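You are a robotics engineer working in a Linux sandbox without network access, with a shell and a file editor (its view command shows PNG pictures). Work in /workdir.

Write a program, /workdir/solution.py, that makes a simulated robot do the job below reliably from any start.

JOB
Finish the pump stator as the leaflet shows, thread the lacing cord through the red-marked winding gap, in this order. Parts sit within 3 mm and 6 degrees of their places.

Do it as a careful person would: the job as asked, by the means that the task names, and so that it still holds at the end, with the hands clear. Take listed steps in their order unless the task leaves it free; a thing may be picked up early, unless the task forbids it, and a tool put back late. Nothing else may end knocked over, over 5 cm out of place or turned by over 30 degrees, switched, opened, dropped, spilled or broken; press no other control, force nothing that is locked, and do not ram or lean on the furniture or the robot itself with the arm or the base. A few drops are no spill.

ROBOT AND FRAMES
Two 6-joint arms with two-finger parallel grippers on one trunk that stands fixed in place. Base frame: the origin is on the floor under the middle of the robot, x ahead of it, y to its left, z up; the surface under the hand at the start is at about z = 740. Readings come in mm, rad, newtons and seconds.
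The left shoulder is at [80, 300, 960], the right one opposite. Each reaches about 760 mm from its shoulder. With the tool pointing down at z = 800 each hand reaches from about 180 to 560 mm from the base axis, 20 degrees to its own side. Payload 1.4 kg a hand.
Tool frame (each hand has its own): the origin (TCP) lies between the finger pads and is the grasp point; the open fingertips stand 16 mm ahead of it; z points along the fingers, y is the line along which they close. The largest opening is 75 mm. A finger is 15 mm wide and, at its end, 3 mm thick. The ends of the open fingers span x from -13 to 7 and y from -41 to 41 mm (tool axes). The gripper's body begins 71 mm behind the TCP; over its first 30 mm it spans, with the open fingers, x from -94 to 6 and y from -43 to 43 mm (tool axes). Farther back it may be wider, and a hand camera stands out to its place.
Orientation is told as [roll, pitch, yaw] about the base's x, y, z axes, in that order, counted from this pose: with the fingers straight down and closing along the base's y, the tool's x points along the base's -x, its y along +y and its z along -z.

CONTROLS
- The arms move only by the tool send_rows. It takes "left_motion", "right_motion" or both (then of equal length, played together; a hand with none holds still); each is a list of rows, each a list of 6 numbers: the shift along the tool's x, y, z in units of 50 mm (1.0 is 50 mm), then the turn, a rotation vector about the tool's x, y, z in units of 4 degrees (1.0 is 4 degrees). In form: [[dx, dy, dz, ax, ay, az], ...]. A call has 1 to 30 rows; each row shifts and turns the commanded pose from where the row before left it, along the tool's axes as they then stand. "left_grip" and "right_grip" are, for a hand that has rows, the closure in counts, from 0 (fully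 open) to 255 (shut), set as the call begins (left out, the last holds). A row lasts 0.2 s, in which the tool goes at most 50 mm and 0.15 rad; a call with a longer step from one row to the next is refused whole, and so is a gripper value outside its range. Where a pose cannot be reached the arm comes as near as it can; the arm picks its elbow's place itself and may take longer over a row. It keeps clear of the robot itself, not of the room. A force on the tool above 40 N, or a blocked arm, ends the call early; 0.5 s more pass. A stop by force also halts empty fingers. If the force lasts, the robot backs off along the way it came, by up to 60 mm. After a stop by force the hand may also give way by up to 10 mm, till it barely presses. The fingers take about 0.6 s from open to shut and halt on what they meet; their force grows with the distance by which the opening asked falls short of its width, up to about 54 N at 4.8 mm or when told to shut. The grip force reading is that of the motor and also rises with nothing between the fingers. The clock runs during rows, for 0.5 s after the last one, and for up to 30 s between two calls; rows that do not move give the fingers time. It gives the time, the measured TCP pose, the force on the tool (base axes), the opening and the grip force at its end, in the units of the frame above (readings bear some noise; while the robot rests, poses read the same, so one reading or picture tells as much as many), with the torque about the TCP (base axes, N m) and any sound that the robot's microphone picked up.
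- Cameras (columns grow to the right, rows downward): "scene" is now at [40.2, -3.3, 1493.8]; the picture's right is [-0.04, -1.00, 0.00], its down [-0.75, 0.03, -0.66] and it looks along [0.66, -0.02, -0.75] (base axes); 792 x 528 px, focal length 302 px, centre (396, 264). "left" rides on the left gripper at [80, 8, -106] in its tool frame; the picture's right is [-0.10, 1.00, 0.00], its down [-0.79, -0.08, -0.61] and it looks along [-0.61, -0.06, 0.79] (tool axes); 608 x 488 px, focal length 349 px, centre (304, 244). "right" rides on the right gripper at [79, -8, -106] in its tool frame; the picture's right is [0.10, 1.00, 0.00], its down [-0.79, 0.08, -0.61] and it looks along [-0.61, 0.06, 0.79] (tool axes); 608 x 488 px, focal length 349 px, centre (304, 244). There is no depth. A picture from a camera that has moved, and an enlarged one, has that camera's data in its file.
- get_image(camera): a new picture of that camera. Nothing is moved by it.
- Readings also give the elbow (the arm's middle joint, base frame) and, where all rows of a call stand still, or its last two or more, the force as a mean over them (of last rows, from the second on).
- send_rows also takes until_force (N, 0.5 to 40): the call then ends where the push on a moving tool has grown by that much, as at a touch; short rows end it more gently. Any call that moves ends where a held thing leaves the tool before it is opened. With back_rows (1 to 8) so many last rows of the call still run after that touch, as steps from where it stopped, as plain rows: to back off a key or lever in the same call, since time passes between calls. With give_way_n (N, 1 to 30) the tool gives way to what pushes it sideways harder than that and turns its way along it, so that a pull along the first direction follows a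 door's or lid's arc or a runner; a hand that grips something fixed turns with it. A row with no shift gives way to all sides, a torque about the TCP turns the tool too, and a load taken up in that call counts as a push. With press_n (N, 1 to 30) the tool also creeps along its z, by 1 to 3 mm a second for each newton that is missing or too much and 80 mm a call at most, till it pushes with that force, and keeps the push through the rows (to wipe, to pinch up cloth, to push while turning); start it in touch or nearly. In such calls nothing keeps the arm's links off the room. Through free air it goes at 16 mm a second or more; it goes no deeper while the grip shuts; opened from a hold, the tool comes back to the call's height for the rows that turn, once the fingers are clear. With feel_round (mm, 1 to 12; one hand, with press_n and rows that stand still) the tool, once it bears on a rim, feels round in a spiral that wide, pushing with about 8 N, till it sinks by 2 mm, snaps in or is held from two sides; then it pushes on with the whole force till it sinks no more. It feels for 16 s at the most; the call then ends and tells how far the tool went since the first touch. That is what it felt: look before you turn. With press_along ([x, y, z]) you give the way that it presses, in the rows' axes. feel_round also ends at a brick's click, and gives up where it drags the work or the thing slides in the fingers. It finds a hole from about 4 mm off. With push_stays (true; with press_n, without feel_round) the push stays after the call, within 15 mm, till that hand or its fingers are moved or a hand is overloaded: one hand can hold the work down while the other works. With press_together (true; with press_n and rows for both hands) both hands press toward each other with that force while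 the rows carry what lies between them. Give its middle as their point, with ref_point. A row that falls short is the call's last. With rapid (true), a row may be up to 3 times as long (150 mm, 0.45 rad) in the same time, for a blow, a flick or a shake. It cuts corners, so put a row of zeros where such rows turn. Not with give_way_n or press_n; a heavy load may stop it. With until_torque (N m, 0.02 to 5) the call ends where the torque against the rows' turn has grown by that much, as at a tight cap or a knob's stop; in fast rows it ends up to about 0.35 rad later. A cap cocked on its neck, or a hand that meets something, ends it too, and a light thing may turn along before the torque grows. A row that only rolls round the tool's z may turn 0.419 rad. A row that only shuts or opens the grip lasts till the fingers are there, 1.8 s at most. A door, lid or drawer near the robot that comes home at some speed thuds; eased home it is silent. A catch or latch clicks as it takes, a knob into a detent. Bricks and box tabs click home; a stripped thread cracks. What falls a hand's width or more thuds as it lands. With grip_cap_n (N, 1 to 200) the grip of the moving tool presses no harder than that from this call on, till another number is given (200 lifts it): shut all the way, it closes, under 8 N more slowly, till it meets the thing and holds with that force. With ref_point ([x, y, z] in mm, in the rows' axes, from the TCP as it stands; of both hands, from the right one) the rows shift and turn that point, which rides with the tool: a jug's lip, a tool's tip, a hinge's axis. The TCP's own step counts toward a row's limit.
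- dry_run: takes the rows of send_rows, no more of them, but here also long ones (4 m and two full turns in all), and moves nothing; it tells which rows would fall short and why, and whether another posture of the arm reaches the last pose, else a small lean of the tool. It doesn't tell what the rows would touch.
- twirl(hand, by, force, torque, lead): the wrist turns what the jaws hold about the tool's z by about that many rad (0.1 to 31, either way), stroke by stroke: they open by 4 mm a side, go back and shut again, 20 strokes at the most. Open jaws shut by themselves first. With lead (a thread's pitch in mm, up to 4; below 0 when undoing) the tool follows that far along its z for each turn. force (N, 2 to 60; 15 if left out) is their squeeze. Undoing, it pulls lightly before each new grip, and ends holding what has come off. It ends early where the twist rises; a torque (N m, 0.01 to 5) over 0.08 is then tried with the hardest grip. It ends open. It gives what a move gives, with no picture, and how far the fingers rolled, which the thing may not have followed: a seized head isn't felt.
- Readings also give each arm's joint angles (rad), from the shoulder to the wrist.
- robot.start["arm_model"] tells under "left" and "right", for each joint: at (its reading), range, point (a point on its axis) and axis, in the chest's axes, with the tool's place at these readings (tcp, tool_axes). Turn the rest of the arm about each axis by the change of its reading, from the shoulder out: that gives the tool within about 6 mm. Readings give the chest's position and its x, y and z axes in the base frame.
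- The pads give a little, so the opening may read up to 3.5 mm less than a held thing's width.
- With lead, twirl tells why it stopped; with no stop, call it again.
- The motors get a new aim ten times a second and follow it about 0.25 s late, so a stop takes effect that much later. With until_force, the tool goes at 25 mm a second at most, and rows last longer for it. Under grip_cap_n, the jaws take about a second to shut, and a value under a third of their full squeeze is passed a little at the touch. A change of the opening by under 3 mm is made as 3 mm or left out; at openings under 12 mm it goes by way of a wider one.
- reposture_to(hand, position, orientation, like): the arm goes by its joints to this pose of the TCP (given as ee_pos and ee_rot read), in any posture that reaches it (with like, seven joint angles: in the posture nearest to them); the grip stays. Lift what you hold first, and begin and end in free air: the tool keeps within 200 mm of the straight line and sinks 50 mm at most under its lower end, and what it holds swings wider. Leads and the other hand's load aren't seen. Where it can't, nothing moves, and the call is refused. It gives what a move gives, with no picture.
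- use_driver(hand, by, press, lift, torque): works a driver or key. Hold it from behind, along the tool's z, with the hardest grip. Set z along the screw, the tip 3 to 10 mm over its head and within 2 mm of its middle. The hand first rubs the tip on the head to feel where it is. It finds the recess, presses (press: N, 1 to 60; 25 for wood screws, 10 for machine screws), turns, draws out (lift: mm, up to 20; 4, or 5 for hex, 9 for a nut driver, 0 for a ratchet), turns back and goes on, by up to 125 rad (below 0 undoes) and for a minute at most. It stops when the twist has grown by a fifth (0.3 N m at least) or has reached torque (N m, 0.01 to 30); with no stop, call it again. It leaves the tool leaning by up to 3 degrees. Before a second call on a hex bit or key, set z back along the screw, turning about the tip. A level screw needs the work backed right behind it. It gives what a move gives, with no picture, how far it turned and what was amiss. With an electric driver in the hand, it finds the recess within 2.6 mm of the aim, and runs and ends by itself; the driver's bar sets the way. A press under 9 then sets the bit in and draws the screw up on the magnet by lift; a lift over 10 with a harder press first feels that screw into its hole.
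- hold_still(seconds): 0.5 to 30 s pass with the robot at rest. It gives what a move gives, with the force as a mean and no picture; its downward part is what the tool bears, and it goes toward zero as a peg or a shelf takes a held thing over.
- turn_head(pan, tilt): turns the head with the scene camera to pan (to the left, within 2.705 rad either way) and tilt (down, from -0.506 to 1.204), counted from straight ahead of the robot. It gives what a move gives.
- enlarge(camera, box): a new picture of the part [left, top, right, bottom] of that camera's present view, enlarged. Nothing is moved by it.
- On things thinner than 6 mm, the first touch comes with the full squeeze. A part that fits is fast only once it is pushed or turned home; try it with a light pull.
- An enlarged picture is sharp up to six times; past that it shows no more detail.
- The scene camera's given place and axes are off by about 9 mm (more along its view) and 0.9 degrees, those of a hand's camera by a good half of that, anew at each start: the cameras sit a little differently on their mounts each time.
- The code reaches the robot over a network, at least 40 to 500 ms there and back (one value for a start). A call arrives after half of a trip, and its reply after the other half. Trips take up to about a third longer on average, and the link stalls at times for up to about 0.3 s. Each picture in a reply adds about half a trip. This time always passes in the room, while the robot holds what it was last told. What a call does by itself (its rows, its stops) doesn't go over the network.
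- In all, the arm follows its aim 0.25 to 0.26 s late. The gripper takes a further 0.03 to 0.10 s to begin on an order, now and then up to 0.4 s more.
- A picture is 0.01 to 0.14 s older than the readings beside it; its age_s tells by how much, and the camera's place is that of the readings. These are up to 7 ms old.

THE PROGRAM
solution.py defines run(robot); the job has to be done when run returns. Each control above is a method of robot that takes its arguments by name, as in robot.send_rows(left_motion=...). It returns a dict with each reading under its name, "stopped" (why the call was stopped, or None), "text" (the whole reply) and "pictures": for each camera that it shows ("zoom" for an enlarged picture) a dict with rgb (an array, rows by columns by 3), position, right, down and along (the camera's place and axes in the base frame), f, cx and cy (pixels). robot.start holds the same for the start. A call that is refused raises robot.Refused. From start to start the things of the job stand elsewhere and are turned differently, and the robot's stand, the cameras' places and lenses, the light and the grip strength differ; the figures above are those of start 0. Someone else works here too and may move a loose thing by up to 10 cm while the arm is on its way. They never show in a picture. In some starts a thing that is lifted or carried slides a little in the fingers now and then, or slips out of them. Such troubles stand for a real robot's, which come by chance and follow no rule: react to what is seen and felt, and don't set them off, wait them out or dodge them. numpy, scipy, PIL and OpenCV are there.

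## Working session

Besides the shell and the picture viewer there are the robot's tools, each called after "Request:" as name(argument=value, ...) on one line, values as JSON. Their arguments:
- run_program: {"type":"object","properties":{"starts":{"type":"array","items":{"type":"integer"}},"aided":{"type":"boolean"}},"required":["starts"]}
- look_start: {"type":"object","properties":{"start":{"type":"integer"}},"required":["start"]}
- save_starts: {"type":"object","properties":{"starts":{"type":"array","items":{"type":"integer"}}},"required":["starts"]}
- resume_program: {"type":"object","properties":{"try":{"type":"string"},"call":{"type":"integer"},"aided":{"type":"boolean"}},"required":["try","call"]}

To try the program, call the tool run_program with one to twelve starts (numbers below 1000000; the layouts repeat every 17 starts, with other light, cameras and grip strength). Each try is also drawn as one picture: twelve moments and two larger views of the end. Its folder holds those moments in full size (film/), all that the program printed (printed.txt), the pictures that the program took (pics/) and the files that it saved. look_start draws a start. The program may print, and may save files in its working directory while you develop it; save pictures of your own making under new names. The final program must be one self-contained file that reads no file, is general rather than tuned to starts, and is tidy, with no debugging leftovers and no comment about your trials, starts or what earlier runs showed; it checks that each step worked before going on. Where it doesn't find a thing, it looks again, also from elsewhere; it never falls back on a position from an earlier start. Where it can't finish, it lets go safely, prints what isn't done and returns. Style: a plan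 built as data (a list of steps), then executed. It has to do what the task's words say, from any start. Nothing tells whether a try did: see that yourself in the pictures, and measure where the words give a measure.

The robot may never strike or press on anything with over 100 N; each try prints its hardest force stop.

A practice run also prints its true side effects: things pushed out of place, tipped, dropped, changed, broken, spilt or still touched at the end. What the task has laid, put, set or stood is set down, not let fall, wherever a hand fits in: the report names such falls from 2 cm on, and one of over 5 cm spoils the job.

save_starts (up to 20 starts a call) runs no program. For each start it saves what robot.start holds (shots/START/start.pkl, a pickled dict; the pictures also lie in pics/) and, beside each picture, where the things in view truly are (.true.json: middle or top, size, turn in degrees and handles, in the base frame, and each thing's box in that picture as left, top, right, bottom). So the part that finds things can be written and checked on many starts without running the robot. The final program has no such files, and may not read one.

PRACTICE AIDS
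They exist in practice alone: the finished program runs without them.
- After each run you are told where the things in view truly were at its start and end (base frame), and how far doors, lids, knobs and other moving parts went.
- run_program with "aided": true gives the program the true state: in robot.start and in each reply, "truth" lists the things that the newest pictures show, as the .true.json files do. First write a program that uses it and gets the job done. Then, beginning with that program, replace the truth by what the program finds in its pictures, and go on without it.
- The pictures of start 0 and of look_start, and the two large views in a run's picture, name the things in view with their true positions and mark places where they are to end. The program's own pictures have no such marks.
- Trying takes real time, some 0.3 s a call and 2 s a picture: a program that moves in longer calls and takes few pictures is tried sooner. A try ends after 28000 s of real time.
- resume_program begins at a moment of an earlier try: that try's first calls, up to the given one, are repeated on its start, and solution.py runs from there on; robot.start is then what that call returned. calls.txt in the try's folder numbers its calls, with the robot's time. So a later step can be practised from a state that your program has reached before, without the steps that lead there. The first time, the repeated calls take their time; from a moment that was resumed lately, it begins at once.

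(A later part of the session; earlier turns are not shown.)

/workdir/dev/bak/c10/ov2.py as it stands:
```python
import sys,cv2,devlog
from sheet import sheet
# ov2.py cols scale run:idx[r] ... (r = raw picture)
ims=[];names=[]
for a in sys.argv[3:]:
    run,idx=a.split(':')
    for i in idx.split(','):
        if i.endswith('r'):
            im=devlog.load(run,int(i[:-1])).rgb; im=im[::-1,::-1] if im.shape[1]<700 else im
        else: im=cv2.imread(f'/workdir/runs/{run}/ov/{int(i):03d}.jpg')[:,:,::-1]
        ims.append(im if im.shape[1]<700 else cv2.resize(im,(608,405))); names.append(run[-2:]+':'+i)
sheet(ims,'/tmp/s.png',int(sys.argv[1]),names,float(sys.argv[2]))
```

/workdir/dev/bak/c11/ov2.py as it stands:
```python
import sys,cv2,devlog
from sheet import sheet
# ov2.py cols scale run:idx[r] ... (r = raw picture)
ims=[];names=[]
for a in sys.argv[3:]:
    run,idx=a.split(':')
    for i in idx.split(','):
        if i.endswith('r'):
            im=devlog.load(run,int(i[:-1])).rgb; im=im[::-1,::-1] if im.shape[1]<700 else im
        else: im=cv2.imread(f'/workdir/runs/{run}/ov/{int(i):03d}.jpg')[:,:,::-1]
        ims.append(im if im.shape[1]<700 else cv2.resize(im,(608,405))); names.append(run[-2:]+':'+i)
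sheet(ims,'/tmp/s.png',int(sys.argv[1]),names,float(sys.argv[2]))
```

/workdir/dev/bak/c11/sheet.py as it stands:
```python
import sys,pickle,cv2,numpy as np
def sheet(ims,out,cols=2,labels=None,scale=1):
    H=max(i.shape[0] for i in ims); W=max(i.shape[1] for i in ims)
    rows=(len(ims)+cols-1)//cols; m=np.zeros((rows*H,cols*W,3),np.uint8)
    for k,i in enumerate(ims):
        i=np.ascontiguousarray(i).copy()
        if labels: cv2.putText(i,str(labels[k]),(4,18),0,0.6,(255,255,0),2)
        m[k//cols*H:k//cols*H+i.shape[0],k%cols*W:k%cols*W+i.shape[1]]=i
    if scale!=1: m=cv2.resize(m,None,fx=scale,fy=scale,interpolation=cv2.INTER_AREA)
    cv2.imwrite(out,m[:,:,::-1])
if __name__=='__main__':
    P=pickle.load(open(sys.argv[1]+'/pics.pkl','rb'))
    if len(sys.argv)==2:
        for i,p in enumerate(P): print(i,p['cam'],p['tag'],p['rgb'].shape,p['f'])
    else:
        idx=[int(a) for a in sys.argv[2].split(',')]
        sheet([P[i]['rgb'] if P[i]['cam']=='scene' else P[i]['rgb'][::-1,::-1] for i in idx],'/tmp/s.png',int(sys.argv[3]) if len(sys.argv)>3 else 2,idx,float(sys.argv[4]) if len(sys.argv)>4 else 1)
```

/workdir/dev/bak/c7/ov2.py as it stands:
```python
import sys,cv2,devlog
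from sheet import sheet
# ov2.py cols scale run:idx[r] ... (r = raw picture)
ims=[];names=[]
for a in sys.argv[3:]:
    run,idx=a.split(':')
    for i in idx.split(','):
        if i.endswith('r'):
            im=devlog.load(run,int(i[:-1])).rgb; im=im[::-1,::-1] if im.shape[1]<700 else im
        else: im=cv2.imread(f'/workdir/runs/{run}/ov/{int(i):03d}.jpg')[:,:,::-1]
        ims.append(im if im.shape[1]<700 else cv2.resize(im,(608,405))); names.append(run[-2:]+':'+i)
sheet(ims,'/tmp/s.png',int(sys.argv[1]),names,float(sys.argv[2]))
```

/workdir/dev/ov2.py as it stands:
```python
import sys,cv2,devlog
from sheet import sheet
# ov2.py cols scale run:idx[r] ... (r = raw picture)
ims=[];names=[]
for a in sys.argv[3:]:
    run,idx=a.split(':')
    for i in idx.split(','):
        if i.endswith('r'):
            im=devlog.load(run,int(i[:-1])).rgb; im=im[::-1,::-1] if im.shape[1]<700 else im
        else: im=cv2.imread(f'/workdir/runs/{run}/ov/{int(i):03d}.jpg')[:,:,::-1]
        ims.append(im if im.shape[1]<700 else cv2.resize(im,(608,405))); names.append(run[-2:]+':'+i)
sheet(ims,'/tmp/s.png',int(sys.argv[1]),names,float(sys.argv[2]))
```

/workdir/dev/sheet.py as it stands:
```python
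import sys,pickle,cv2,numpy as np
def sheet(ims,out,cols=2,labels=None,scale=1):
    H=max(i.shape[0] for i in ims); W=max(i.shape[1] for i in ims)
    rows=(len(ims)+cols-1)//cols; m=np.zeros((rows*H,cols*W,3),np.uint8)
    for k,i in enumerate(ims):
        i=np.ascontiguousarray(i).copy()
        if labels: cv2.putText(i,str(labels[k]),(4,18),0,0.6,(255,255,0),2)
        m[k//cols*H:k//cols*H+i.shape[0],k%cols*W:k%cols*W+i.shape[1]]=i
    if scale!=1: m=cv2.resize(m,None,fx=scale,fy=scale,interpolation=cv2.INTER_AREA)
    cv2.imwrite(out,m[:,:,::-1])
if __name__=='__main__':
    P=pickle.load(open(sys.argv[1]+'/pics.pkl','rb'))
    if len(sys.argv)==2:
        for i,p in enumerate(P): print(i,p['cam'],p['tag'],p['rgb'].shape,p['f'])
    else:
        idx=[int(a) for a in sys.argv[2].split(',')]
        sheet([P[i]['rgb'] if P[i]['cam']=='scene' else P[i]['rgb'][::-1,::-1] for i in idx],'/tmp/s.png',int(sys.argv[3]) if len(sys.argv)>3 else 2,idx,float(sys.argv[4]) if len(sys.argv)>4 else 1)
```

```bash
cd /workdir/dev; sed -n '/c760 t1368 CHECKPOINT/,/c776 /p' /workdir/runs/030_start156/log.txt | cut -c1-170; sed -n '/c670 t1212/,/c685 /p' /workdir/runs/030_start156/log.txt | cut -c1-150|head -24; ./py ov2.py 4 0.8 030_start156:367,368,369,370r,371r,375,376,380
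```

```text
 2617 c760 t1368 CHECKPOINT 760 pushed 
 2628 c762 t1381   settle [ 2.46  0.36 -2.64] [-2.36 -1.38  0.23] 
 2629 c763 t1383   settle [ 0.1  -1.43  0.06] [-3.72 -1.7  -0.58] 
 2630 c764 t1383 stator right 0.22 45 [ 0.45 -0.01  0.18  0.   -0.01  0.08] [ov369]
 2630 c764 t1383   lead 19.99 [-0.65 -2.17 -1.25] lag [ 2.06 -1.14 -2.05] [-3.72 -1.7  -0.58] 
 2632 c765 t1385   lead 17.75 [-1.59 -1.61 -1.41] lag [ 1.4  -1.22 -4.45] [1.88 0.94 1.01] 
 2633 c766 t1386   lead 13.71 [-0.38 -0.28 -0.29] lag [ 1.64 -0.86 -4.15] [-2.13 -1.32  0.23] 
 2635 c767 t1387   lead 7.97 [0.21 0.18 0.17] lag [ 1.35 -1.23 -2.38] [-2.21 -1.22 -0.15] 
 2638 c768 t1388   lead 3.98 [-0.85 -0.42 -0.56] lag [ 0.41 -1.72 -3.  ] [-5.13 -2.64 -0.13] 
 2640 c769 t1390   lead 3.46 [-0.74 -0.83 -0.7 ] lag [ 0.75 -1.64 -5.16] [0.14 0.17 0.49] 
 2642 c770 t1391   lead 0.29 [-2.01 -0.5  -1.11] lag [-1.21 -2.06 -5.43] [2.02 0.82 1.01] 
 2649 c773 t1394 astride [ 2.8   1.44  0.33  0.18 -0.22  0.02] [5.42 2.77 0.77] [ov370]
 2652 c775 t1396 closed 0.00 [-0.25  0.59 -0.64 -0.29  0.37  0.03] [-0.99 -0.92 -0.22] [ov371]
 2660 c777 t1400 route [0, 1] 0.70 12.64 25 
 2664 c779 t1402 stator right 0.72 248 [ 0.6  -1.39 -0.39  0.13  0.02  0.18] [ov372]
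 2666 c780 t1402 stator left 0.53 94 [-0.01  0.01 -0.08 -0.08 -0.01 -0.04] [ov373]
 2667 c781 t1402 stator right 0.76 258 [ 0.01  0.02  0.01  0.06 -0.04  0.02] [ov374]
 2676 c781 t1402 SEATED 0.28 47 [-16.24   6.57  -1.24   1.14  21.45   0.23] 
 2676 c781 t1402 examine left [ov375]
 2676 c781 t1402 examine right [ov376]
 2676 c781 t1402 TRUTH lbo a-140.0 r40.5 z2 t90 y-111 
 2676 c781 t1402 vantage left 1.00 1 [-108.7   165.76  148.11] 
 2677 c781 t1402 route [0, 1] 1.27 14 25 
 2689 c783 t1416 stator left 0.63 205 [-0.33 -0.89  1.57 -0.16 -0.29 -0.17] [ov377]
 2691 c784 t1416 stator left 0.57 166 [-0.08  0.15  0.13 -0.02  0.11  0.01] [ov378]
 2692 c785 t1416 stator right 0.73 247 [-0.01  0.01  0.01 -0.   -0.    0.  ] [ov379]
 2701 c785 t1416 SEATED 0.18 30 [-14.46   6.42  -2.78   1.04  17.94   0.18] 
 2701 c785 t1416 examine left [ov380]
 2701 c785 t1416 examine right [ov381]
 2701 c785 t1416 TRUTH lbo a-140.0 r40.5 z2 t90 y-111 
 2702 c785 t1416 vantage left 1.00 1 [-96.72 188.19 147.31] 
 2702 c785 t1416 route [0, 1] 0.50 14 25 
 2714 c787 t1430 stator left 0.62 184 [ 0.83  0.84  1.01 -0.01 -0.16 -0.11] [ov382]
 2717 c788 t1430 stator left 0.51 140 [-0.21  0.37  0.23 -0.06 -0.01  0.1 ] [ov383]
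 2718 c789 t1430 stator right 0.76 258 [-0.02 -0.   -0.01  0.   -0.01  0.01] [ov384]
 2727 c789 t1430 SEATED 0.16 27 [-14.32   6.39  -1.91   1.01  18.05   0.18] 
 2727 c789 t1430 examine left [ov385]
 2727 c789 t1430 examine right [ov386]
 2727 c789 t1430 TRUTH lbo a-140.0 r40.5 z2 t90 y-111 
 2727 c789 t1430 vantage left 0.99 3 [-66.28 207.95 136.72] 
 2727 c789 t1430 route [0, 1] 0.86 14 25 
 2738 c791 t1444 stator left 0.64 190 [ 0.82  1.67  0.5   0.07 -0.25  0.11] [ov387]
 2741 c792 t1444 stator left 0.55 135 [-0.01  0.09  0.21  0.03 -0.05 -0.01] [ov388]
 2742 c793 t1444 stator right 0.76 260 [ 0.02  0.02 -0.01 -0.    0.01 -0.01] [ov389]
 2750 c793 t1444 SEATED 0.25 31 [   5.07   -2.35   16.93    0.04  -12.01 -179.6 ] 
 2750 c793 t1444 examine left [ov390]
 2750 c793 t1444 examine right [ov391]
 2750 c793 t1444 TRUTH lbo a-140.0 r40.5 z2 t90 y-111 
 2758 c794 t1444 TROUBLE the lacing bodkin is not where it should be Traceback (most recent call last):
  File "/workdir/dev/job.py", line 65, in attempt
    return step.action(self, *step.arguments)
           ~~~~~~~~~~~^^^^^^^^^^^^^^^^^^^^^^^
  File "/workdir/dev/lace.py", line 126, in draw_out
    self.change_ends(seat)
    ~~~~~~~~~~~~~~~~^^^^^^
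  File "/workdir/dev/lace.py", line 95, in change_ends
    self.look_over(seat, wide)
    ~~~~~~~~~~~~~~^^^^^^^^^^^^
  File "/workdir/dev/lace.py", line 54, in look_over
    self.examine(seat, [arm.partner] * 3)
    ~~~~~~~~~~~~^^^^^^^^^^^^^^^^^^^^^^^^^
  File "/workdir/dev/work.py", line 148, in examine
    raise Lost(part)
arm.Lost: the lacing bodkin is not where it should be
 [ov392]
 2758 c794 t1444 CHECKPOINT 794 trouble 
 2759 c795 t1444 stator left 0.52 143 [-0.01  0.06  0.11  0.04 -0.04 -0.01] [ov393]
 2760 c796 t1444 stator right 0.77 271 [ 0.01 -0.   -0.    0.01 -0.   -0.01] [ov394]
 2768 c796 t1444 SEATED 0.28 36 [  5.12  -2.92  15.57   0.04  13.08 179.52] 
 2768 c796 t1444 examine left [ov395]
 2768 c796 t1444 examine right [ov396]
 2768 c796 t1444 TRUTH lbo a-140.0 r40.5 z2 t90 y-111 
 2769 c796 t1444 vantage right 1.00 1 [-125.58  110.61  174.23] 
 2769 c796 t1444 route [0, 1] 1.39 13.43 25 
 2782 c798 t1470 stator right 0.71 304 [-0.04  1.74  0.72 -0.06 -0.33 -0.05] [ov397]
 2784 c799 t1470 stator left 0.50 140 [-0.11  0.03  0.1  -0.03  0.05 -0.02] [ov398]
 2785 c800 t1470 stator right 0.68 291 [-0.3   0.27  0.28 -0.04 -0.07  0.04] [ov399]
 2795 c800 t1470 SEATED 0.28 36 [ 5.04 -2.67 15.65 -5.66 -0.02  0.  ] 
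 2795 c800 t1470 examine left [ov400]
 2795 c800 t1470 examine right [ov401]
 2795 c800 t1470 TRUTH lbo a-140.0 r40.5 z2 t90 y-111 
 2797 c800 t1470 vantage left 0.98 5 [-71.95 279.36 168.44] 
 2797 c800 t1470 route [0, 1] 1.39 13.95 25 
 2812 c802 t1488 stator left 0.64 177 [-1.5   1.1   0.31  0.03  0.39 -0.08] [ov402]
 2815 c803 t1488 stator left 0.57 127 [ 0.   -0.14 -0.04  0.03  0.04  0.02] [ov403]
 2816 c804 t1488 stator right 0.67 288 [ 0.   -0.01 -0.08 -0.05 -0.12 -0.01] [ov404]
 2826 c804 t1488 SEATED 0.24 28 [ 5.08 -3.21 14.69 -6.09 -0.02  0.  ] 
 2826 c804 t1488 examine left [ov405]
 2826 c804 t1488 examine right [ov406]
 2826 c804 t1488 TRUTH lbo a-140.0 r40.5 z2 t90 y-111 
 2826 c804 t1488 route [0, 1] 3.40 14 25 
 2838 c805 t1505 route [0, 1] 4.06 14 25 
 2844 c807 t1510 lying lacing bodkin [((0.08), (0.36), ([ -87., -156.,  -89.]), ([ 0., -1.,  0.])), ((0.08), (0.37), ([ -87., -172.,  -89.]), ([ 0., -1., -0.])), ((0.07),
 2844 c807 t1510 vantage right 0.00 41 [-133.39  -93.28  261.3 ] 
 2844 c807 t1510 route [0, 1] 2.67 14 25 
 2849 c809 t1516 lying lacing bodkin [((0.02), (0.13), ([-82., -18., -89.]), ([-0.98, -0.2 ,  0.  ]))] [ov408]
 2849 c809 t1516 route [0, 1] 2.67 14 25 
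 2854 c811 t1521 lying lacing bodkin [((0.09), (0.39), ([ -87., -148.,  -89.]), ([ 0., -1.,  0.])), ((0.06), (0.3), ([-76., -30., -89.]), ([-1.  ,  0.04, -0.  ])), ((0.06
 2856 c812 t1521 lying lacing bodkin [] [ov410]
 2857 c813 t1521 lying lacing bodkin [((0.16), (0.4), ([ -59., -308.,  -89.]), ([-0., -1., -0.])), ((0.15), (0.36), ([ -59., -286.,  -89.]), ([-0., -1.,  0.])), ((0.15), 
 2860 c814 t1521 lying lacing bodkin [((0.17), (0.41), ([ -59., -308.,  -89.]), ([ 0., -1.,  0.])), ((0.12), (0.35), ([ -59., -275.,  -89.]), ([ 0., -1., -0.])), ((0.12),
 2861 c815 t1521 lying lacing bodkin [] [ov413]
 2863 c816 t1521 lying lacing bodkin [((0.06), (0.31), ([-62., 318., -89.]), ([ 0., -1., -0.])), ((0.06), (0.31), ([-62., 318., -89.]), ([ 0., -1., -0.])), ((0.06), (0.29
 2863 c816 t1521 vantage left 1.00 1 [-126.84  155.46  295.74] 
 2863 c816 t1521 route [0, 1] 2.52 14 25 
 2868 c818 t1530 lying lacing bodkin [] [ov415]
 2868 c818 t1530 vantage left 0.00 41 [-159.95   93.73  276.39] 
 2868 c818 t1530 route [0, 1] 1.04 12.57 25 
 2872 c820 t1533 lying lacing bodkin [] [ov416]
 2872 c820 t1533 vantage right 1.00 1 [-156.68  -96.97  308.11] 
 2872 c820 t1533 route [0, 1] 1.60 14 25 
 2876 c822 t1537 lying lacing bodkin [((0.17), (0.47), ([ -64., -252.,  -89.]), ([-0., -1., -0.])), ((0.16), (0.48), ([ -64., -307.,  -89.]), ([-0., -1., -0.])), ((0.16),
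 2876 c822 t1537 vantage right 1.00 1 [-166.83   27.94  273.01] 
 2876 c822 t1537 route [0, 1] 1.15 14 25 
 2879 c824 t1540 lying lacing bodkin [] [ov418]
 2879 c824 t1540 vantage left 1.00 1 [111.08  65.74 261.51] 
 2880 c824 t1540 route [0, 1] 0.76 12.57 25 
 2884 c826 t1544 lying lacing bodkin [] [ov419]
 2884 c826 t1544 vantage left 1.00 1 [-38.91   4.73 324.16] 
 2884 c826 t1544 route [0, 1] 1.27 14 25 
 2888 c828 t1547 lying lacing bodkin [((0.08), (0.33), ([-37., 287., -89.]), ([-0.19, -0.98,  0.  ])), ((0.05), (0.24), ([-36., 288., -89.]), ([-0.19, -0.98,  0.  ])), ((
 2888 c828 t1547 route [0, 1] 1.98 14 25 
 2891 c829 t1551 route [0, 1] 2.46 14 25 
 2896 c831 t1556 lying lacing bodkin [((0.05), (0.27), ([-62., 323., -89.]), ([ 0., -1.,  0.])), ((0.05), (0.28), ([-62., 323., -89.]), ([ 0., -1.,  0.]))] [ov421]
 2897 c832 t1556 lying lacing bodkin [] [ov422]
 2899 c833 t1556 lying lacing bodkin [] [ov423]
 2901 c834 t1556 lying lacing bodkin [((0.15), (0.39), ([ -59., -259.,  -89.]), ([ 0.01, -1.  ,  0.  ])), ((0.14), (0.36), ([ -59., -286.,  -89.]), ([-0., -1., -0.])), ((
 2903 c835 t1556 lying lacing bodkin [((0.13), (0.39), ([ -59., -259.,  -89.]), ([ 0.01, -1.  ,  0.  ])), ((0.13), (0.34), ([ -59., -305.,  -89.]), ([ 0., -1., -0.])), ((
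 2904 c836 t1556 lying lacing bodkin [] [ov426]
 2906 c837 t1556 lying lacing bodkin [((0.39), (0.5), ([-66., 515., -89.]), ([ 0.11, -0.99,  0.  ])), ((0.38), (0.53), ([-67., 523., -89.]), ([ 0.12, -0.99,  0.  ])), ((0
 2906 c837 t1556 vantage left 1.00 1 [-64.88  -7.36 228.42] 
 2906 c837 t1556 route [0, 1] 2.59 14 25 
 2910 c839 t1565 rests 0.00 0 [0. 0. 0. 0. 0. 0.] [ov428]
 2915 c839 t1565 study [(0, (0.45), (0.52), ([-65.8, 511.9, -87.6]), ([-0.01, -1.  ,  0.01])), (0, (0.33), (0.34), ([-66.2, 515. , -89.2]), ([-1.  ,  0.  , -0.02])), (0, 
 2915 c839 t1565 vantage left 1.00 1 [-144.57   -8.54  110.5 ] 
 2915 c839 t1565 route [0, 1] 1.24 14 25 
 2920 c841 t1573 rests 0.00 0 [0. 0. 0. 0. 0. 0.] [ov430]
 2922 c841 t1573 study [((0.7), (0.28), (0.29), ([-64.8, 511.6, -91.6]), ([-0.01, -1.  ,  0.01])), ((0.7), (0.3), (0.3), ([-64.8, 511.6, -91.7]), ([0.01, 1.  , 0.01])), (
 2922 c841 t1573 TRUTH  
 2927 c841 t1573 chain 38.95 [('left', 85), ('right', 40)] 12.00 
 2927 c841 t1573 vantage left 1.00 1 [-94.74 -11.66 189.51] 
 2927 c841 t1573 route [0, 1] 1.55 14 25 
 2935 c843 t1583 look left lacing bodkin 0.30 45 [-1.06 -0.59  1.1  -0.59 -0.6   1.7 ] [1.09 0.49 2.17] [ov432]
 2935 c843 t1583 vantage left 1.00 1 [-144.29  -12.86  183.08] 
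 2935 c843 t1583 route [0, 1] 1.42 14 25 
 2939 c845 t1587 look left lacing bodkin 0.27 41 [-0.8  -1.97 -0.4   0.69  0.28 -0.79] [3.72 0.91 4.43] [ov433]
 2939 c845 t1587 vantage left 1.00 1 [-99.14  16.76 217.68] 
 2940 c845 t1587 route [0, 1] 1.45 14 25 
 2944 c847 t1592 look left lacing bodkin 0.38 58 [-0.15 -3.54 -0.64  0.28 -0.8  -0.62] [1.43 0.67 2.97] [ov434]
 2944 c847 t1592 vantage left 1.00 1 [-130.48   -6.33  117.85] 
 2944 c847 t1592 route [0, 1] 1.46 14 25 
 2947 c849 t1595 look left lacing bodkin 0.33 50 [ 0.53  2.21  0.12 -0.18  0.19  0.25] [1.84 0.48 1.43] [ov435]
 2948 c850 t1595 TROUBLE the lacing bodkin is not where it should be Traceback (most recent call last):
  File "/workdir/dev/job.py", line 65, in attempt
    return step.action(self, *step.arguments)
           ~~~~~~~~~~~^^^^^^^^^^^^^^^^^^^^^^^
  File "/workdir/dev/lace.py", line 124, in draw_out
    self.fit(seat)
    ~~~~~~~~^^^^^^
  File "/workdir/dev/work.py", line 240, in fit
    self.place(seat)
    ~~~~~~~~~~^^^^^^
  File "/workdir/dev/work.py", line 226, in place
    self.pick(chain)
    ~~~~~~~~~^^^^^^^
  File "/workdir/dev/hands.py", line 159, in pick
    self.grasp(arm, part, hold, doubt)
    ~~~~~~~~~~^^^^^^^^^^^^^^^^^^^^^^^^
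  File "/workdir/dev/hands.py", line 103, in grasp
    self.close_in(arm, part, hold, doubt)
    ~~~~~~~~~~~~~^^^^^^^^^^^^^^^^^^^^^^^^
  File "/workdir/dev/hands.py", line 90, in close_in
    raise Trouble(f"the {part.NAME} is not to be seen in the other hand") if arm.partner.held else Lost(part)
arm.Lost: the lacing bodkin is not where it should be
 [ov436]
 2948 c850 t1595 CHECKPOINT 850 trouble 
 2950 c851 t1599 SEATED 0.00 0 [ 5.  0. -4.  0.  0.  0.] 
 2950 c851 t1599 TRUTH  
 2950 c851 t1599 vantage right 1.00 1 [  38.86 -133.29  155.98] 
 2951 c851 t1599 route [0, 1] 3.32 14 25 
 2958 c853 t1605 stator right 0.63 332 [-0.26 -1.11  2.89 -0.25 -0.04  0.17] [ov437]
 2960 c854 t1605 stator right 0.56 269 [0.04 0.   0.07 0.06 0.12 0.02] [ov438]
 2965 c854 t1605 SEATED 0.22 22 [-16.11  -1.97  -1.     3.61  21.5    0.69] 
 2965 c854 t1605 examine right [ov439]
 2965 c854 t1605 TRUTH lbo a-140.0 r40.5 z2 t90 y-111 
 2965 c854 t1605 vantage left 1.00 1 [-63.68 186.46 135.64] 
 2965 c854 t1605 route [0, 1] 1.63 14 25 
 2983 c856 t1619 stator left 0.57 200 [-1.1  -1.2   0.88 -0.17 -0.41  0.09] [ov440]
 2985 c857 t1619 stator left 0.55 159 [-0.06  0.13  0.07 -0.1  -0.05 -0.02] [ov441]
 2986 c858 t1619 stator right 0.58 284 [ 0.   -0.06  0.03  0.06  0.07 -0.04] [ov442]
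 2995 c858 t1619 SEATED 0.23 27 [ 4.97 -0.4  20.76 -6.45 -0.05  0.01] 
 2996 c858 t1619 examine left [ov443]
 2996 c858 t1619 examine right [ov444]
 2996 c858 t1619 TRUTH lbo a-140.0 r40.5 z2 t90 y-111 
 2996 c858 t1619 route [0, 1] 3.17 14 25 
 3007 c859 t1635 route [0, 1] 3.32 14 25 
 3016 c861 t1642 lying lacing bodkin [((0.33), (0.42), ([-68., 512., -89.]), ([ 0.09, -1.  , -0.  ])), ((0.32), (0.45), ([-67., 492., -89.]), ([ 0.03, -1.  ,  0.  ])), ((
 3017 c861 t1642 vantage left 1.00 1 [-58.28  -1.99 190.81] 
 3017 c861 t1642 route [0, 1] 2.80 14 25 
 3023 c863 t1647 rests 0.00 0 [0. 0. 0. 0. 0. 0.] [ov446]
 3027 c863 t1647 study [(0, (0.42), (0.49), ([-65.7, 510.2, -88.5]), ([-0.01, -1.  , -0.  ])), (0, (0.36), (0.4), ([-66.1, 511.3, -89.4]), ([-1.  ,  0.  , -0.01])), (0, (
 3027 c863 t1647 vantage left 1.00 1 [-156.28  -13.35  118.88] 
 3027 c863 t1647 route [0, 1] 1.36 14 25 
 3033 c865 t1654 rests 0.00 0 [0. 0. 0. 0. 0. 0.] [ov448]
 3035 c865 t1654 study [((0.69), (0.33), (0.34), ([-65.1, 515.9, -91.5]), ([ 0.01, -1.  ,  0.02])), ((0.69), (0.31), (0.32), ([-65. , 515.9, -91.5]), ([-0.01,  1.  ,  0.0
 3035 c865 t1654 vantage left 1.00 1 [-63.62  -4.57 164.47] 
 3035 c865 t1654 route [0, 1] 1.62 14 25 
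 3042 c867 t1659 rests 0.00 0 [0. 0. 0. 0. 0. 0.] [ov450]
 3046 c867 t1659 study [(0, (0.37), (0.39), ([-68.4, 551.1, -92.3]), ([ 0.01, -1.  , -0.03])), (0, (0.37), (0.41), ([-68.9, 548.2, -88.6]), ([-1.  ,  0.  , -0.05])), (0, 
 3046 c867 t1659 vantage left 1.00 1 [-132.81  -18.24  112.14] 
 3046 c867 t1659 route [0, 1] 1.36 14 25 
 3053 c869 t1666 rests 0.00 0 [0. 0. 0. 0. 0. 0.] [ov452]
 3054 c869 t1666 study [((0.66), (0.4), (0.47), ([-68.4, 544.7, -90.2]), ([-0.01,  1.  , -0.04])), ((0.65), (0.36), (0.39), ([-68.7, 548.1, -89.6]), ([-1.  ,  0.  , -0.04
 3054 c869 t1666 TRUTH  
 3059 c869 t1666 chain 39.19 [('left', 174), ('right', 40)] 12.00 
 3059 c869 t1666 vantage left 1.00 1 [-96.43 -13.06 148.17] 
 3059 c869 t1666 route [0, 1] 1.66 14 25 
 3070 c871 t1676 look left lacing bodkin 0.28 42 [ 0.72 -0.38  0.12  0.2   0.06 -0.19] [1.07 0.47 1.63] [ov454]
 3070 c871 t1676 vantage left 1.00 1 [-83.69   6.08 208.64] 
 3070 c871 t1676 route [0, 1] 0.56 14 25 
 3073 c873 t1679 look left lacing bodkin 0.38 46 [ 0.03 -0.56  2.75 -0.86  0.16 -0.15] [1.3  0.56 3.35] [ov455]
 3073 c873 t1679 vantage left 1.00 1 [-137.72  -35.33  175.37] 
 3073 c873 t1679 route [0, 1] 1.60 14 25 
 3077 c875 t1682 look left lacing bodkin 0.40 60 [ 0.87 -2.58 -1.98 -0.07  1.77  0.35] [2.69 1.09 3.17] [ov456]
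 3077 c875 t1682 vantage left 1.00 1 [-86.38  -0.76 205.96] 
 3077 c875 t1682 route [0, 1] 1.57 14 25 
 3082 c877 t1686 look left lacing bodkin 0.33 50 [ 0.03 -2.11  1.69 -0.63  0.07  0.04] [1.51 0.77 3.8 ] [ov457]
 3083 c878 t1686 TROUBLE the lacing bodkin is not where it should be Traceback (most recent call last):
  File "/workdir/dev/job.py", line 65, in attempt
    return step.action(self, *step.arguments)
           ~~~~~~~~~~~^^^^^^^^^^^^^^^^^^^^^^^
  File "/workdir/dev/lace.py", line 124, in draw_out
    self.fit(seat)
    ~~~~~~~~^^^^^^
  File "/workdir/dev/work.py", line 240, in fit
    self.place(seat)
    ~~~~~~~~~~^^^^^^
  File "/workdir/dev/work.py", line 226, in place
    self.pick(chain)
    ~~~~~~~~~^^^^^^^
  File "/workdir/dev/hands.py", line 159, in pick
    self.grasp(arm, part, hold, doubt)
    ~~~~~~~~~~^^^^^^^^^^^^^^^^^^^^^^^^
  File "/workdir/dev/hands.py", line 103, in grasp
    self.close_in(arm, part, hold, doubt)
    ~~~~~~~~~~~~~^^^^^^^^^^^^^^^^^^^^^^^^
  File "/workdir/dev/hands.py", line 90, in close_in
    raise Trouble(f"the {part.NAME} is not to be seen in the other hand") if arm.partner.held else Lost(part)
arm.Lost: the lacing bodkin is not where it should be
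 [ov458]
 3083 c878 t1686 CHECKPOINT 878 trouble 
 3083 c878 t1686 SEATED 0.00 0 [ 5.  0. -4.  0.  0.  0.] 
 3083 c878 t1686 TRUTH  
 3083 c878 t1686 vantage right 1.00 1 [-93.39 131.14 119.1 ] 
 3083 c878 t1686 route [0, 1] 4.24 14 25 
 3092 c880 t1692 stator right 0.69 211 [ 1.94 -0.96  0.25 -0.21 -0.34 -0.32] [ov459]
 3095 c881 t1692 stator right 0.59 206 [-0.22  0.43  0.41  0.07  0.02  0.02] [ov460]
 3099 c881 t1692 SEATED 0.37 25 [  5.03  -2.87   2.16  -0.03   8.62 179.79] 
 3099 c881 t1692 examine right [ov461]
 3099 c881 t1692 TRUTH lbo a-140.0 r40.5 z2 t90 y-111 
 3103 c881 t1692 vantage left 0.29 2 [-14.01 329.42 201.19] 
 3104 c881 t1692 route [0, 1] 1.72 14 25 
 3117 c883 t1709 stator left 0.63 170 [-1.76 -0.38  0.24 -0.43  0.24 -0.1 ] [ov462]
 3119 c884 t1709 stator left 0.59 137 [-0.01 -0.2   0.01 -0.07  0.    0.03] [ov463]
 3121 c885 t1709 stator right 0.53 189 [-0.01 -0.01  0.    0.03  0.01 -0.01] [ov464]
 3131 c885 t1709 SEATED 0.24 19 [ 5.06 -2.92 14.9  -4.66 -0.    0.  ] 
 3131 c885 t1709 examine left [ov465]
 3131 c885 t1709 examine right [ov466]
 3131 c885 t1709 TRUTH lbo a-140.0 r40.5 z2 t90 y-111 
 3131 c885 t1709 route [0, 1] 3.59 14 25 
 3141 c886 t1727 route [0, 1] 4.24 14 25 
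 3147 c888 t1733 lying lacing bodkin [((0.38), (0.53), ([-67., 525., -89.]), ([ 0.13, -0.99, -0.  ])), ((0.32), (0.45), ([-132.,  507.,  -89.]), ([-0.1, -1. , -0. ])), ((
 3147 c888 t1733 vantage left 1.00 1 [-90.   -11.16 200.41] 
 3147 c888 t1733 route [0, 1] 2.77 14 25 
 3151 c890 t1737 rests 0.00 0 [0. 0. 0. 0. 0. 0.] [ov468]
 3156 c890 t1737 study [(0, (0.34), (0.41), ([-68.2, 523.6, -88.5]), ([-0.01, -1.  ,  0.03])), (0, (0.33), (0.32), ([-66.8, 524.9, -89.2]), ([-1.  ,  0.01, -0.01])), (0, 
 3156 c890 t1737 vantage left 1.00 1 [-161.02   -6.94  132.94] 
 3156 c890 t1737 route [0, 1] 1.28 14 25 
 3163 c892 t1745 rests 0.00 0 [0. 0. 0. 0. 0. 0.] [ov470]
 3164 c892 t1745 study [((0.31), (0.32), (0.36), ([-68. , 523.7, -89.1]), ([-0.01, -1.  ,  0.03])), ((0.29), (0.35), (0.38), ([-67.9, 522.6, -89.1]), ([0.01, 1.  , 0.03])
 3164 c892 t1745 TRUTH  
 3170 c892 t1745 chain 37.84 [('left', 80), ('right', 170)] 12.00 
 3170 c892 t1745 vantage left 1.00 1 [-110.25   -6.85  149.  ] 
 3170 c892 t1745 route [0, 1] 1.30 14 25 
 3178 c894 t1754 look left lacing bodkin 0.34 57 [ 1.25  0.37  1.58 -0.73  0.39  0.69] [1.92 0.87 2.55] [ov472]
 3178 c894 t1754 vantage left 1.00 1 [-96.34   8.53 157.78] 
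 3178 c894 t1754 route [0, 1] 0.71 14 25 
 3183 c896 t1758 look left lacing bodkin 0.36 62 [ 1.98 -0.25  1.36 -0.69 -0.    0.92] [2.61 0.74 4.16] [ov473]
 3183 c896 t1758 vantage left 1.00 1 [-109.26   24.39  189.52] 
 3183 c896 t1758 route [0, 1] 1.26 14 25 
 3189 c898 t1761 look left lacing bodkin 0.26 45 [ 1.12  2.01 -1.44  0.65 -0.08 -0.01] [2.07 1.11 3.49] [ov474]
 3189 c898 t1761 vantage left 1.00 1 [-85.47  36.11 204.53] 
 3189 c898 t1761 route [0, 1] 0.72 14 25 
 3193 c900 t1765 look left lacing bodkin 0.34 57 [ 1.79 -0.23 -0.5   0.46 -0.88  0.24] [1.64 1.33 3.77] [ov475]
 3195 c901 t1765 TROUBLE the lacing bodkin is not where it should be Traceback (most recent call last):
  File "/workdir/dev/job.py", line 65, in attempt
    return step.action(self, *step.arguments)
           ~~~~~~~~~~~^^^^^^^^^^^^^^^^^^^^^^^
  File "/workdir/dev/lace.py", line 124, in draw_out
    self.fit(seat)
    ~~~~~~~~^^^^^^
  File "/workdir/dev/work.py", line 240, in fit
    self.place(seat)
    ~~~~~~~~~~^^^^^^
  File "/workdir/dev/work.py", line 226, in place
    self.pick(chain)
    ~~~~~~~~~^^^^^^^
  File "/workdir/dev/hands.py", line 159, in pick
    self.grasp(arm, part, hold, doubt)
    ~~~~~~~~~~^^^^^^^^^^^^^^^^^^^^^^^^
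  File "/workdir/dev/hands.py", line 103, in grasp
    self.close_in(arm, part, hold, doubt)
    ~~~~~~~~~~~~~^^^^^^^^^^^^^^^^^^^^^^^^
  File "/workdir/dev/hands.py", line 90, in close_in
    raise Trouble(f"the {part.NAME} is not to be seen in the other hand") if arm.partner.held else Lost(part)
arm.Lost: the lacing bodkin is not where it should be
 [ov476]
 3195 c901 t1765 CHECKPOINT 901 trouble 
 3195 c901 t1765 SEATED 0.00 0 [ 5.  0. -4.  0.  0.  0.] 
 3195 c901 t1765 TRUTH  
 3195 c901 t1765 vantage right 1.00 1 [-111.77  135.35  102.45] 
 3195 c901 t1765 route [0, 1] 4.40 14 25 
 3206 c903 t1772 stator right 0.59 199 [ 1.05 -0.23 -0.04  0.06 -0.05 -0.3 ] [ov477]
 3209 c904 t1772 stator right 0.54 168 [-0.32  0.48  0.31  0.03 -0.06  0.09] [ov478]
 3213 c904 t1772 SEATED 0.30 23 [-15.07   7.32   1.8    2.71  21.49   0.52] 
 3213 c904 t1772 examine right [ov479]
 3213 c904 t1772 TRUTH  
 3215 c904 t1772 vantage left 1.00 1 [ 17.32 369.05 174.14] 
 3215 c904 t1772 route [0, 1] 1.91 14 25 
 3228 c906 t1785 stator left 0.72 130 [ 1.29  0.67 -1.64  0.16  0.1  -0.19] [ov480]
 3230 c907 t1785 stator left 0.61 86 [-0.02  0.18  0.07  0.02  0.03 -0.  ] [ov481]
 3232 c908 t1785 stator right 0.52 159 [-0.09  0.17  0.1   0.01 -0.03  0.04] [ov482]
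 3242 c908 t1785 SEATED 0.28 36 [-14.4    9.24   1.37  10.18  17.96   1.6 ] 
 3242 c908 t1785 examine left [ov483]
 3242 c908 t1785 examine right [ov484]
 3242 c908 t1785 TRUTH lbo a-140.0 r40.5 z2 t90 y-111 
 3242 c908 t1785 route [0, 1] 1.82 14 25 
 3260 c909 t1804 route [0, 1] 4.40 14 25 
 3267 c911 t1810 lying lacing bodkin [((0.31), (0.42), ([-68., 512., -89.]), ([ 0.09, -1.  , -0.  ])), ((0.29), (0.44), ([-67., 494., -89.]), ([ 0.04, -1.  ,  0.01])), ((
 3267 c911 t1810 vantage left 1.00 1 [-92.22 -14.9  216.11] 
 3268 c911 t1810 route [0, 1] 2.39 14 25 
 3273 c913 t1814 rests 0.00 0 [0. 0. 0. 0. 0. 0.] [ov486]
 3278 c913 t1814 study [(0, (0.36), (0.39), ([-66.7, 511.4, -88.8]), ([-0.02, -1.  ,  0.  ])), (0, (0.28), (0.29), ([-65.3, 513.5, -89.7]), ([-1.  , -0.  , -0.02])), (0, 
 3278 c913 t1814 vantage left 1.00 1 [-179.02  -10.28  146.47] 
 3278 c913 t1814 route [0, 1] 1.42 14 25 
 3285 c915 t1822 rests 0.00 0 [0. 0. 0. 0. 0. 0.] [ov488]
 3286 c915 t1822 study [((0.62), (0.31), (0.3), ([-66.2, 511.2, -90. ]), ([0.02, 1.  , 0.02])), ((0.62), (0.31), (0.34), ([-65.7, 512.2, -90.4]), ([ 0.01, -1.  , -0.  ]))
 3286 c915 t1822 vantage left 1.00 1 [-72.14   7.59 193.96] 
 3286 c915 t1822 route [0, 1] 0.96 14 25 
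 3290 c917 t1826 rests 0.00 0 [0. 0. 0. 0. 0. 0.] [ov490]
 3295 c917 t1826 study [(0, (0.31), (0.28), ([-129.8,  538.7,  -90.7]), ([-0., -1., -0.])), (0, (0.29), (0.3), ([-129.3,  535.9,  -88.4]), ([-1.  ,  0.  , -0.01])), (0, (
 3295 c917 t1826 vantage left 1.00 1 [-184.33   26.61  109.19] 
 3295 c917 t1826 route [0, 1] 1.56 14 25 
 3302 c919 t1834 rests 0.00 0 [0. 0. 0. 0. 0. 0.] [ov492]
 3303 c919 t1834 study [((0.81), (0.34), (0.37), ([-128. ,  537.9,  -91.7]), ([-0.04, -1.  ,  0.08])), ((0.68), (0.31), (0.28), ([-127.6,  537.2,  -92. ]), ([-1.  ,  0.  
 3303 c919 t1834 TRUTH  
 3309 c919 t1834 chain 38.18 [('left', 85), ('right', 40)] 12.00 
 3309 c919 t1834 vantage left 1.00 1 [-109.35   12.7   160.56] 
 3309 c919 t1834 route [0, 1] 1.16 14 25 
 3317 c921 t1843 look left lacing bodkin 0.48 73 [-1.28  1.38  0.22  0.22  0.94  0.35] [1.58 1.   2.39] [ov494]
 3317 c921 t1843 vantage left 1.00 1 [-103.9    30.29  157.87] 
 3317 c921 t1843 route [0, 1] 0.78 14 25 
 3321 c923 t1846 look left lacing bodkin 0.48 73 [-0.15  1.07  0.88  0.35  1.35  0.42] [1.31 0.77 1.91] [ov495]
 3321 c923 t1846 vantage left 1.00 1 [-115.91   -3.74  175.47] 
 3322 c923 t1846 route [0, 1] 0.70 14 25 
 3326 c925 t1849 look left lacing bodkin 0.55 83 [-0.75  2.67  1.07  0.56  1.64  0.41] [2.92 1.2  4.47] [ov496]
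 3326 c925 t1849 route [0, 1] 1.41 14 25 
 3333 c927 t1857   settle [-13.96   1.66  13.7 ] [-4.74 -3.25  4.88] 
 3337 c928 t1858   settle [-7.11 -1.43 12.95] [ 3.58  0.76 -0.51] 
 3340 c929 t1860   settle [ 2.78 -0.78  5.29] [ 2.9   0.57 -1.25] 
 3342 c930 t1861   settle [ 2.75 -0.78  0.85] [-0.99 -0.46 -0.73] 
 3343 c931 t1863   settle [ 0.24 -1.27 -1.64] [-1.81 -0.69 -0.16] 
 3344 c932 t1863   wide 0.32 -> 0.26 6 [-7.03  1.43  9.53 -0.16 -0.87 -0.11] 
 3344 c932 t1863 look left lacing bodkin 0.32 6 [-7.1   2.3   8.98 -0.38 -1.79 -0.27] [0.44 1.51 2.35] [ov497]
 3346 c933 t1865   settle [-8.74  1.26  2.35] [-6.91 -4.44  9.99] 
 3347 c934 t1867   settle [-8.22  0.97  2.27] [ 0.25 -3.14  8.93] 
 3349 c935 t1868   settle [-7.49  0.78  2.54] [ 1.41 -2.66  7.67] 
 3350 c936 t1869   settle [-6.96  0.58  2.54] [ 2.04 -2.99  6.69] 
 3352 c937 t1871   settle [-5.93  0.39  2.54] [ 2.8  -3.06  4.98] 
 3355 c939 t1874 closed 0.00 [ 0.59 -5.52  1.87  5.49  1.35 -0.69] [ 1.92 -2.9   5.13] 
 3363 c942 t1878 TROUBLE the fingers missed the lacing bodkin Traceback (most recent call last):
  File "/workdir/dev/job.py", line 65, in attempt
    return step.action(self, *step.arguments)
           ~~~~~~~~~~~^^^^^^^^^^^^^^^^^^^^^^^
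  File "/workdir/dev/lace.py", line 124, in draw_out
    self.fit(seat)
    ~~~~~~~~^^^^^^
  File "/workdir/dev/work.py", line 240, in fit
    self.place(seat)
    ~~~~~~~~~~^^^^^^
  File "/workdir/dev/work.py", line 226, in place
    self.pick(chain)
    ~~~~~~~~~^^^^^^^
  File "/workdir/dev/hands.py", line 159, in pick
    self.grasp(arm, part, hold, doubt)
    ~~~~~~~~~~^^^^^^^^^^^^^^^^^^^^^^^^
  File "/workdir/dev/hands.py", line 110, in grasp
    raise Trouble(f"the fingers missed the {part.NAME}")
arm.Trouble: the fingers missed the lacing bodkin
 [ov498]
 3363 c942 t1878 CHECKPOINT 942 trouble 
 3367 c942 t1878 chain 37.40 [('left', 85), ('right', 40)] 12.00 
 3367 c942 t1878 vantage left 1.00 1 [-71.92   1.2  182.66] 
 3368 c942 t1878 route [0, 1] 1.21 14 25 
 3376 c944 t1888 look left lacing bodkin 0.00 0 [ 0.  0.  0.  0. -0. -0.] None [ov499]
 3376 c944 t1888 vantage left 1.00 1 [ 69.58 -14.49 176.45] 
 3376 c944 t1888 route [0, 1] 1.61 14 25 
 3383 c946 t1895 look left lacing bodkin 0.11 18 [-9.73 -1.57  5.55  1.   -0.67  1.73] [3.41 1.28 5.11] [ov500]
 3383 c946 t1895 vantage left 1.00 1 [-92.82   0.39 159.93] 
 3383 c946 t1895 route [0, 1] 1.07 14 25 
 3388 c948 t1900 look left lacing bodkin 0.04 6 [-10.03   1.01  -4.73  -1.64  -0.08   3.45] [3.48 1.17 5.56] [ov501]
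 3388 c948 t1900 vantage left 1.00 1 [-61.34  12.93 168.04] 
 3388 c948 t1900 route [0, 1] 2.13 14 25 
 3396 c950 t1905 look left lacing bodkin 0.40 57 [-19.16   3.14  -4.42   0.79  -0.98  -4.75] [0.75 1.87 5.1 ] [ov502]
 3397 c951 t1905 TROUBLE the lacing bodkin is not where it should be Traceback (most recent call last):
  File "/workdir/dev/job.py", line 65, in attempt
    return step.action(self, *step.arguments)
           ~~~~~~~~~~~^^^^^^^^^^^^^^^^^^^^^^^
  File "/workdir/dev/lace.py", line 124, in draw_out
    self.fit(seat)
    ~~~~~~~~^^^^^^
  File "/workdir/dev/work.py", line 240, in fit
    self.place(seat)
    ~~~~~~~~~~^^^^^^
  File "/workdir/dev/work.py", line 226, in place
    self.pick(chain)
    ~~~~~~~~~^^^^^^^
  File "/workdir/dev/hands.py", line 159, in pick
    self.grasp(arm, part, hold, doubt)
    ~~~~~~~~~~^^^^^^^^^^^^^^^^^^^^^^^^
  File "/workdir/dev/hands.py", line 103, in grasp
    self.close_in(arm, part, hold, doubt)
    ~~~~~~~~~~~~~^^^^^^^^^^^^^^^^^^^^^^^^
  File "/workdir/dev/hands.py", line 90, in close_in
    raise Trouble(f"the {part.NAME} is not to be seen in the other hand") if arm.partner.held else Lost(part)
arm.Lost: the lacing bodkin is not where it should be
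 [ov503]
 3397 c951 t1905 CHECKPOINT 951 trouble 
 3397 c951 t1905 GAVE UP drawing the bodkin out of the gap the lacing bodkin is not where it should be 
 3399 c952 t1908 route [0, 1] 2.62 14 25 
 3403 c954 t1914 end [ov504]
 3403 c954 t1914 TRUTH swe a11.6 r44.9 z-22 t0 y-79 | swe a34.0 r44.7 z-22 t0 y-59 | swe a-56.0 r44.7 z-22 t0 y-146 | swe a-11.6 r44.9 z-22 t0 y-105 | swe a-34.0 r44.7 z-
 2265 c670 t1212 closed 1.60 [-0.07  0.24 -0.52  0.09 -0.14 -0.16] [-0.19 -0.23  0.28] 
 2272 c672 t1214   wide 0.66 41 [ 0.24 -0.76 -1.98  0.57 -0.28 -0.04] 
 2272 c672 t1214 held lacing bodkin 0.53 35 [ 0.01  0.04 -0.01 -0.01 -0.   -0.01] [ov327]
 2272 c672 t1214 route [0, 1] 0.79 10.00 25 
 2279 c673 t1216   lead 26.92 [ 0.44 -2.34  0.  ] lag [ 0.44 -2.34 -1.92] [-3.39 -0.12  0.1 ] 
 2282 c674 t1218   lead 25.48 [-0.76 -1.62  0.  ] lag [-0.49 -3.03 -4.48] [0.35 0.48 0.81] 
 2284 c675 t1219   lead 19.53 [0.24 0.33 0.  ] lag [ 0.05 -2.04 -2.53] [0.01 0.21 0.9 ] 
 2287 c676 t1220   lead 17.56 [-0.75  0.23  0.  ] lag [-0.79 -1.95 -4.56] [-0.2  -0.13  0.64] 
 2289 c677 t1221   lead 12.16 [-0.03  0.64  0.  ] lag [-0.53 -1.4  -3.16] [1.57 0.16 0.51] 
 2292 c678 t1222   lead 9.03 [0.28 0.44 0.  ] lag [-0.23 -1.21 -4.03] [1.02 0.09 1.08] 
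 2295 c679 t1224   lead 8.58 [-0.42  0.24  0.  ] lag [-0.76 -1.15 -7.58] [ 0.49 -0.16  2.55] 
 2297 c680 t1225   lead 8.79 [-0.51 -0.37  0.  ] lag [ -1.1   -1.62 -11.79] [-2.01 -0.61  3.07] 
 2300 c681 t1226   lead 8.53 [-0.81  0.04  0.  ] lag [ -1.71  -1.43 -15.53] [2.82 0.23 4.68] 
 2304 c683 t1229 route [0, 1] 3.56 12.39 25 
 2311 c685 t1234 lying lacing bodkin [((0.3), (0.53), ([ -28., -153.,  -89.]), ([-0.09, -1.  ,  0.  ])), ((0.22), (0.35), ([ -30., -157.,  -89.]), ([-
```

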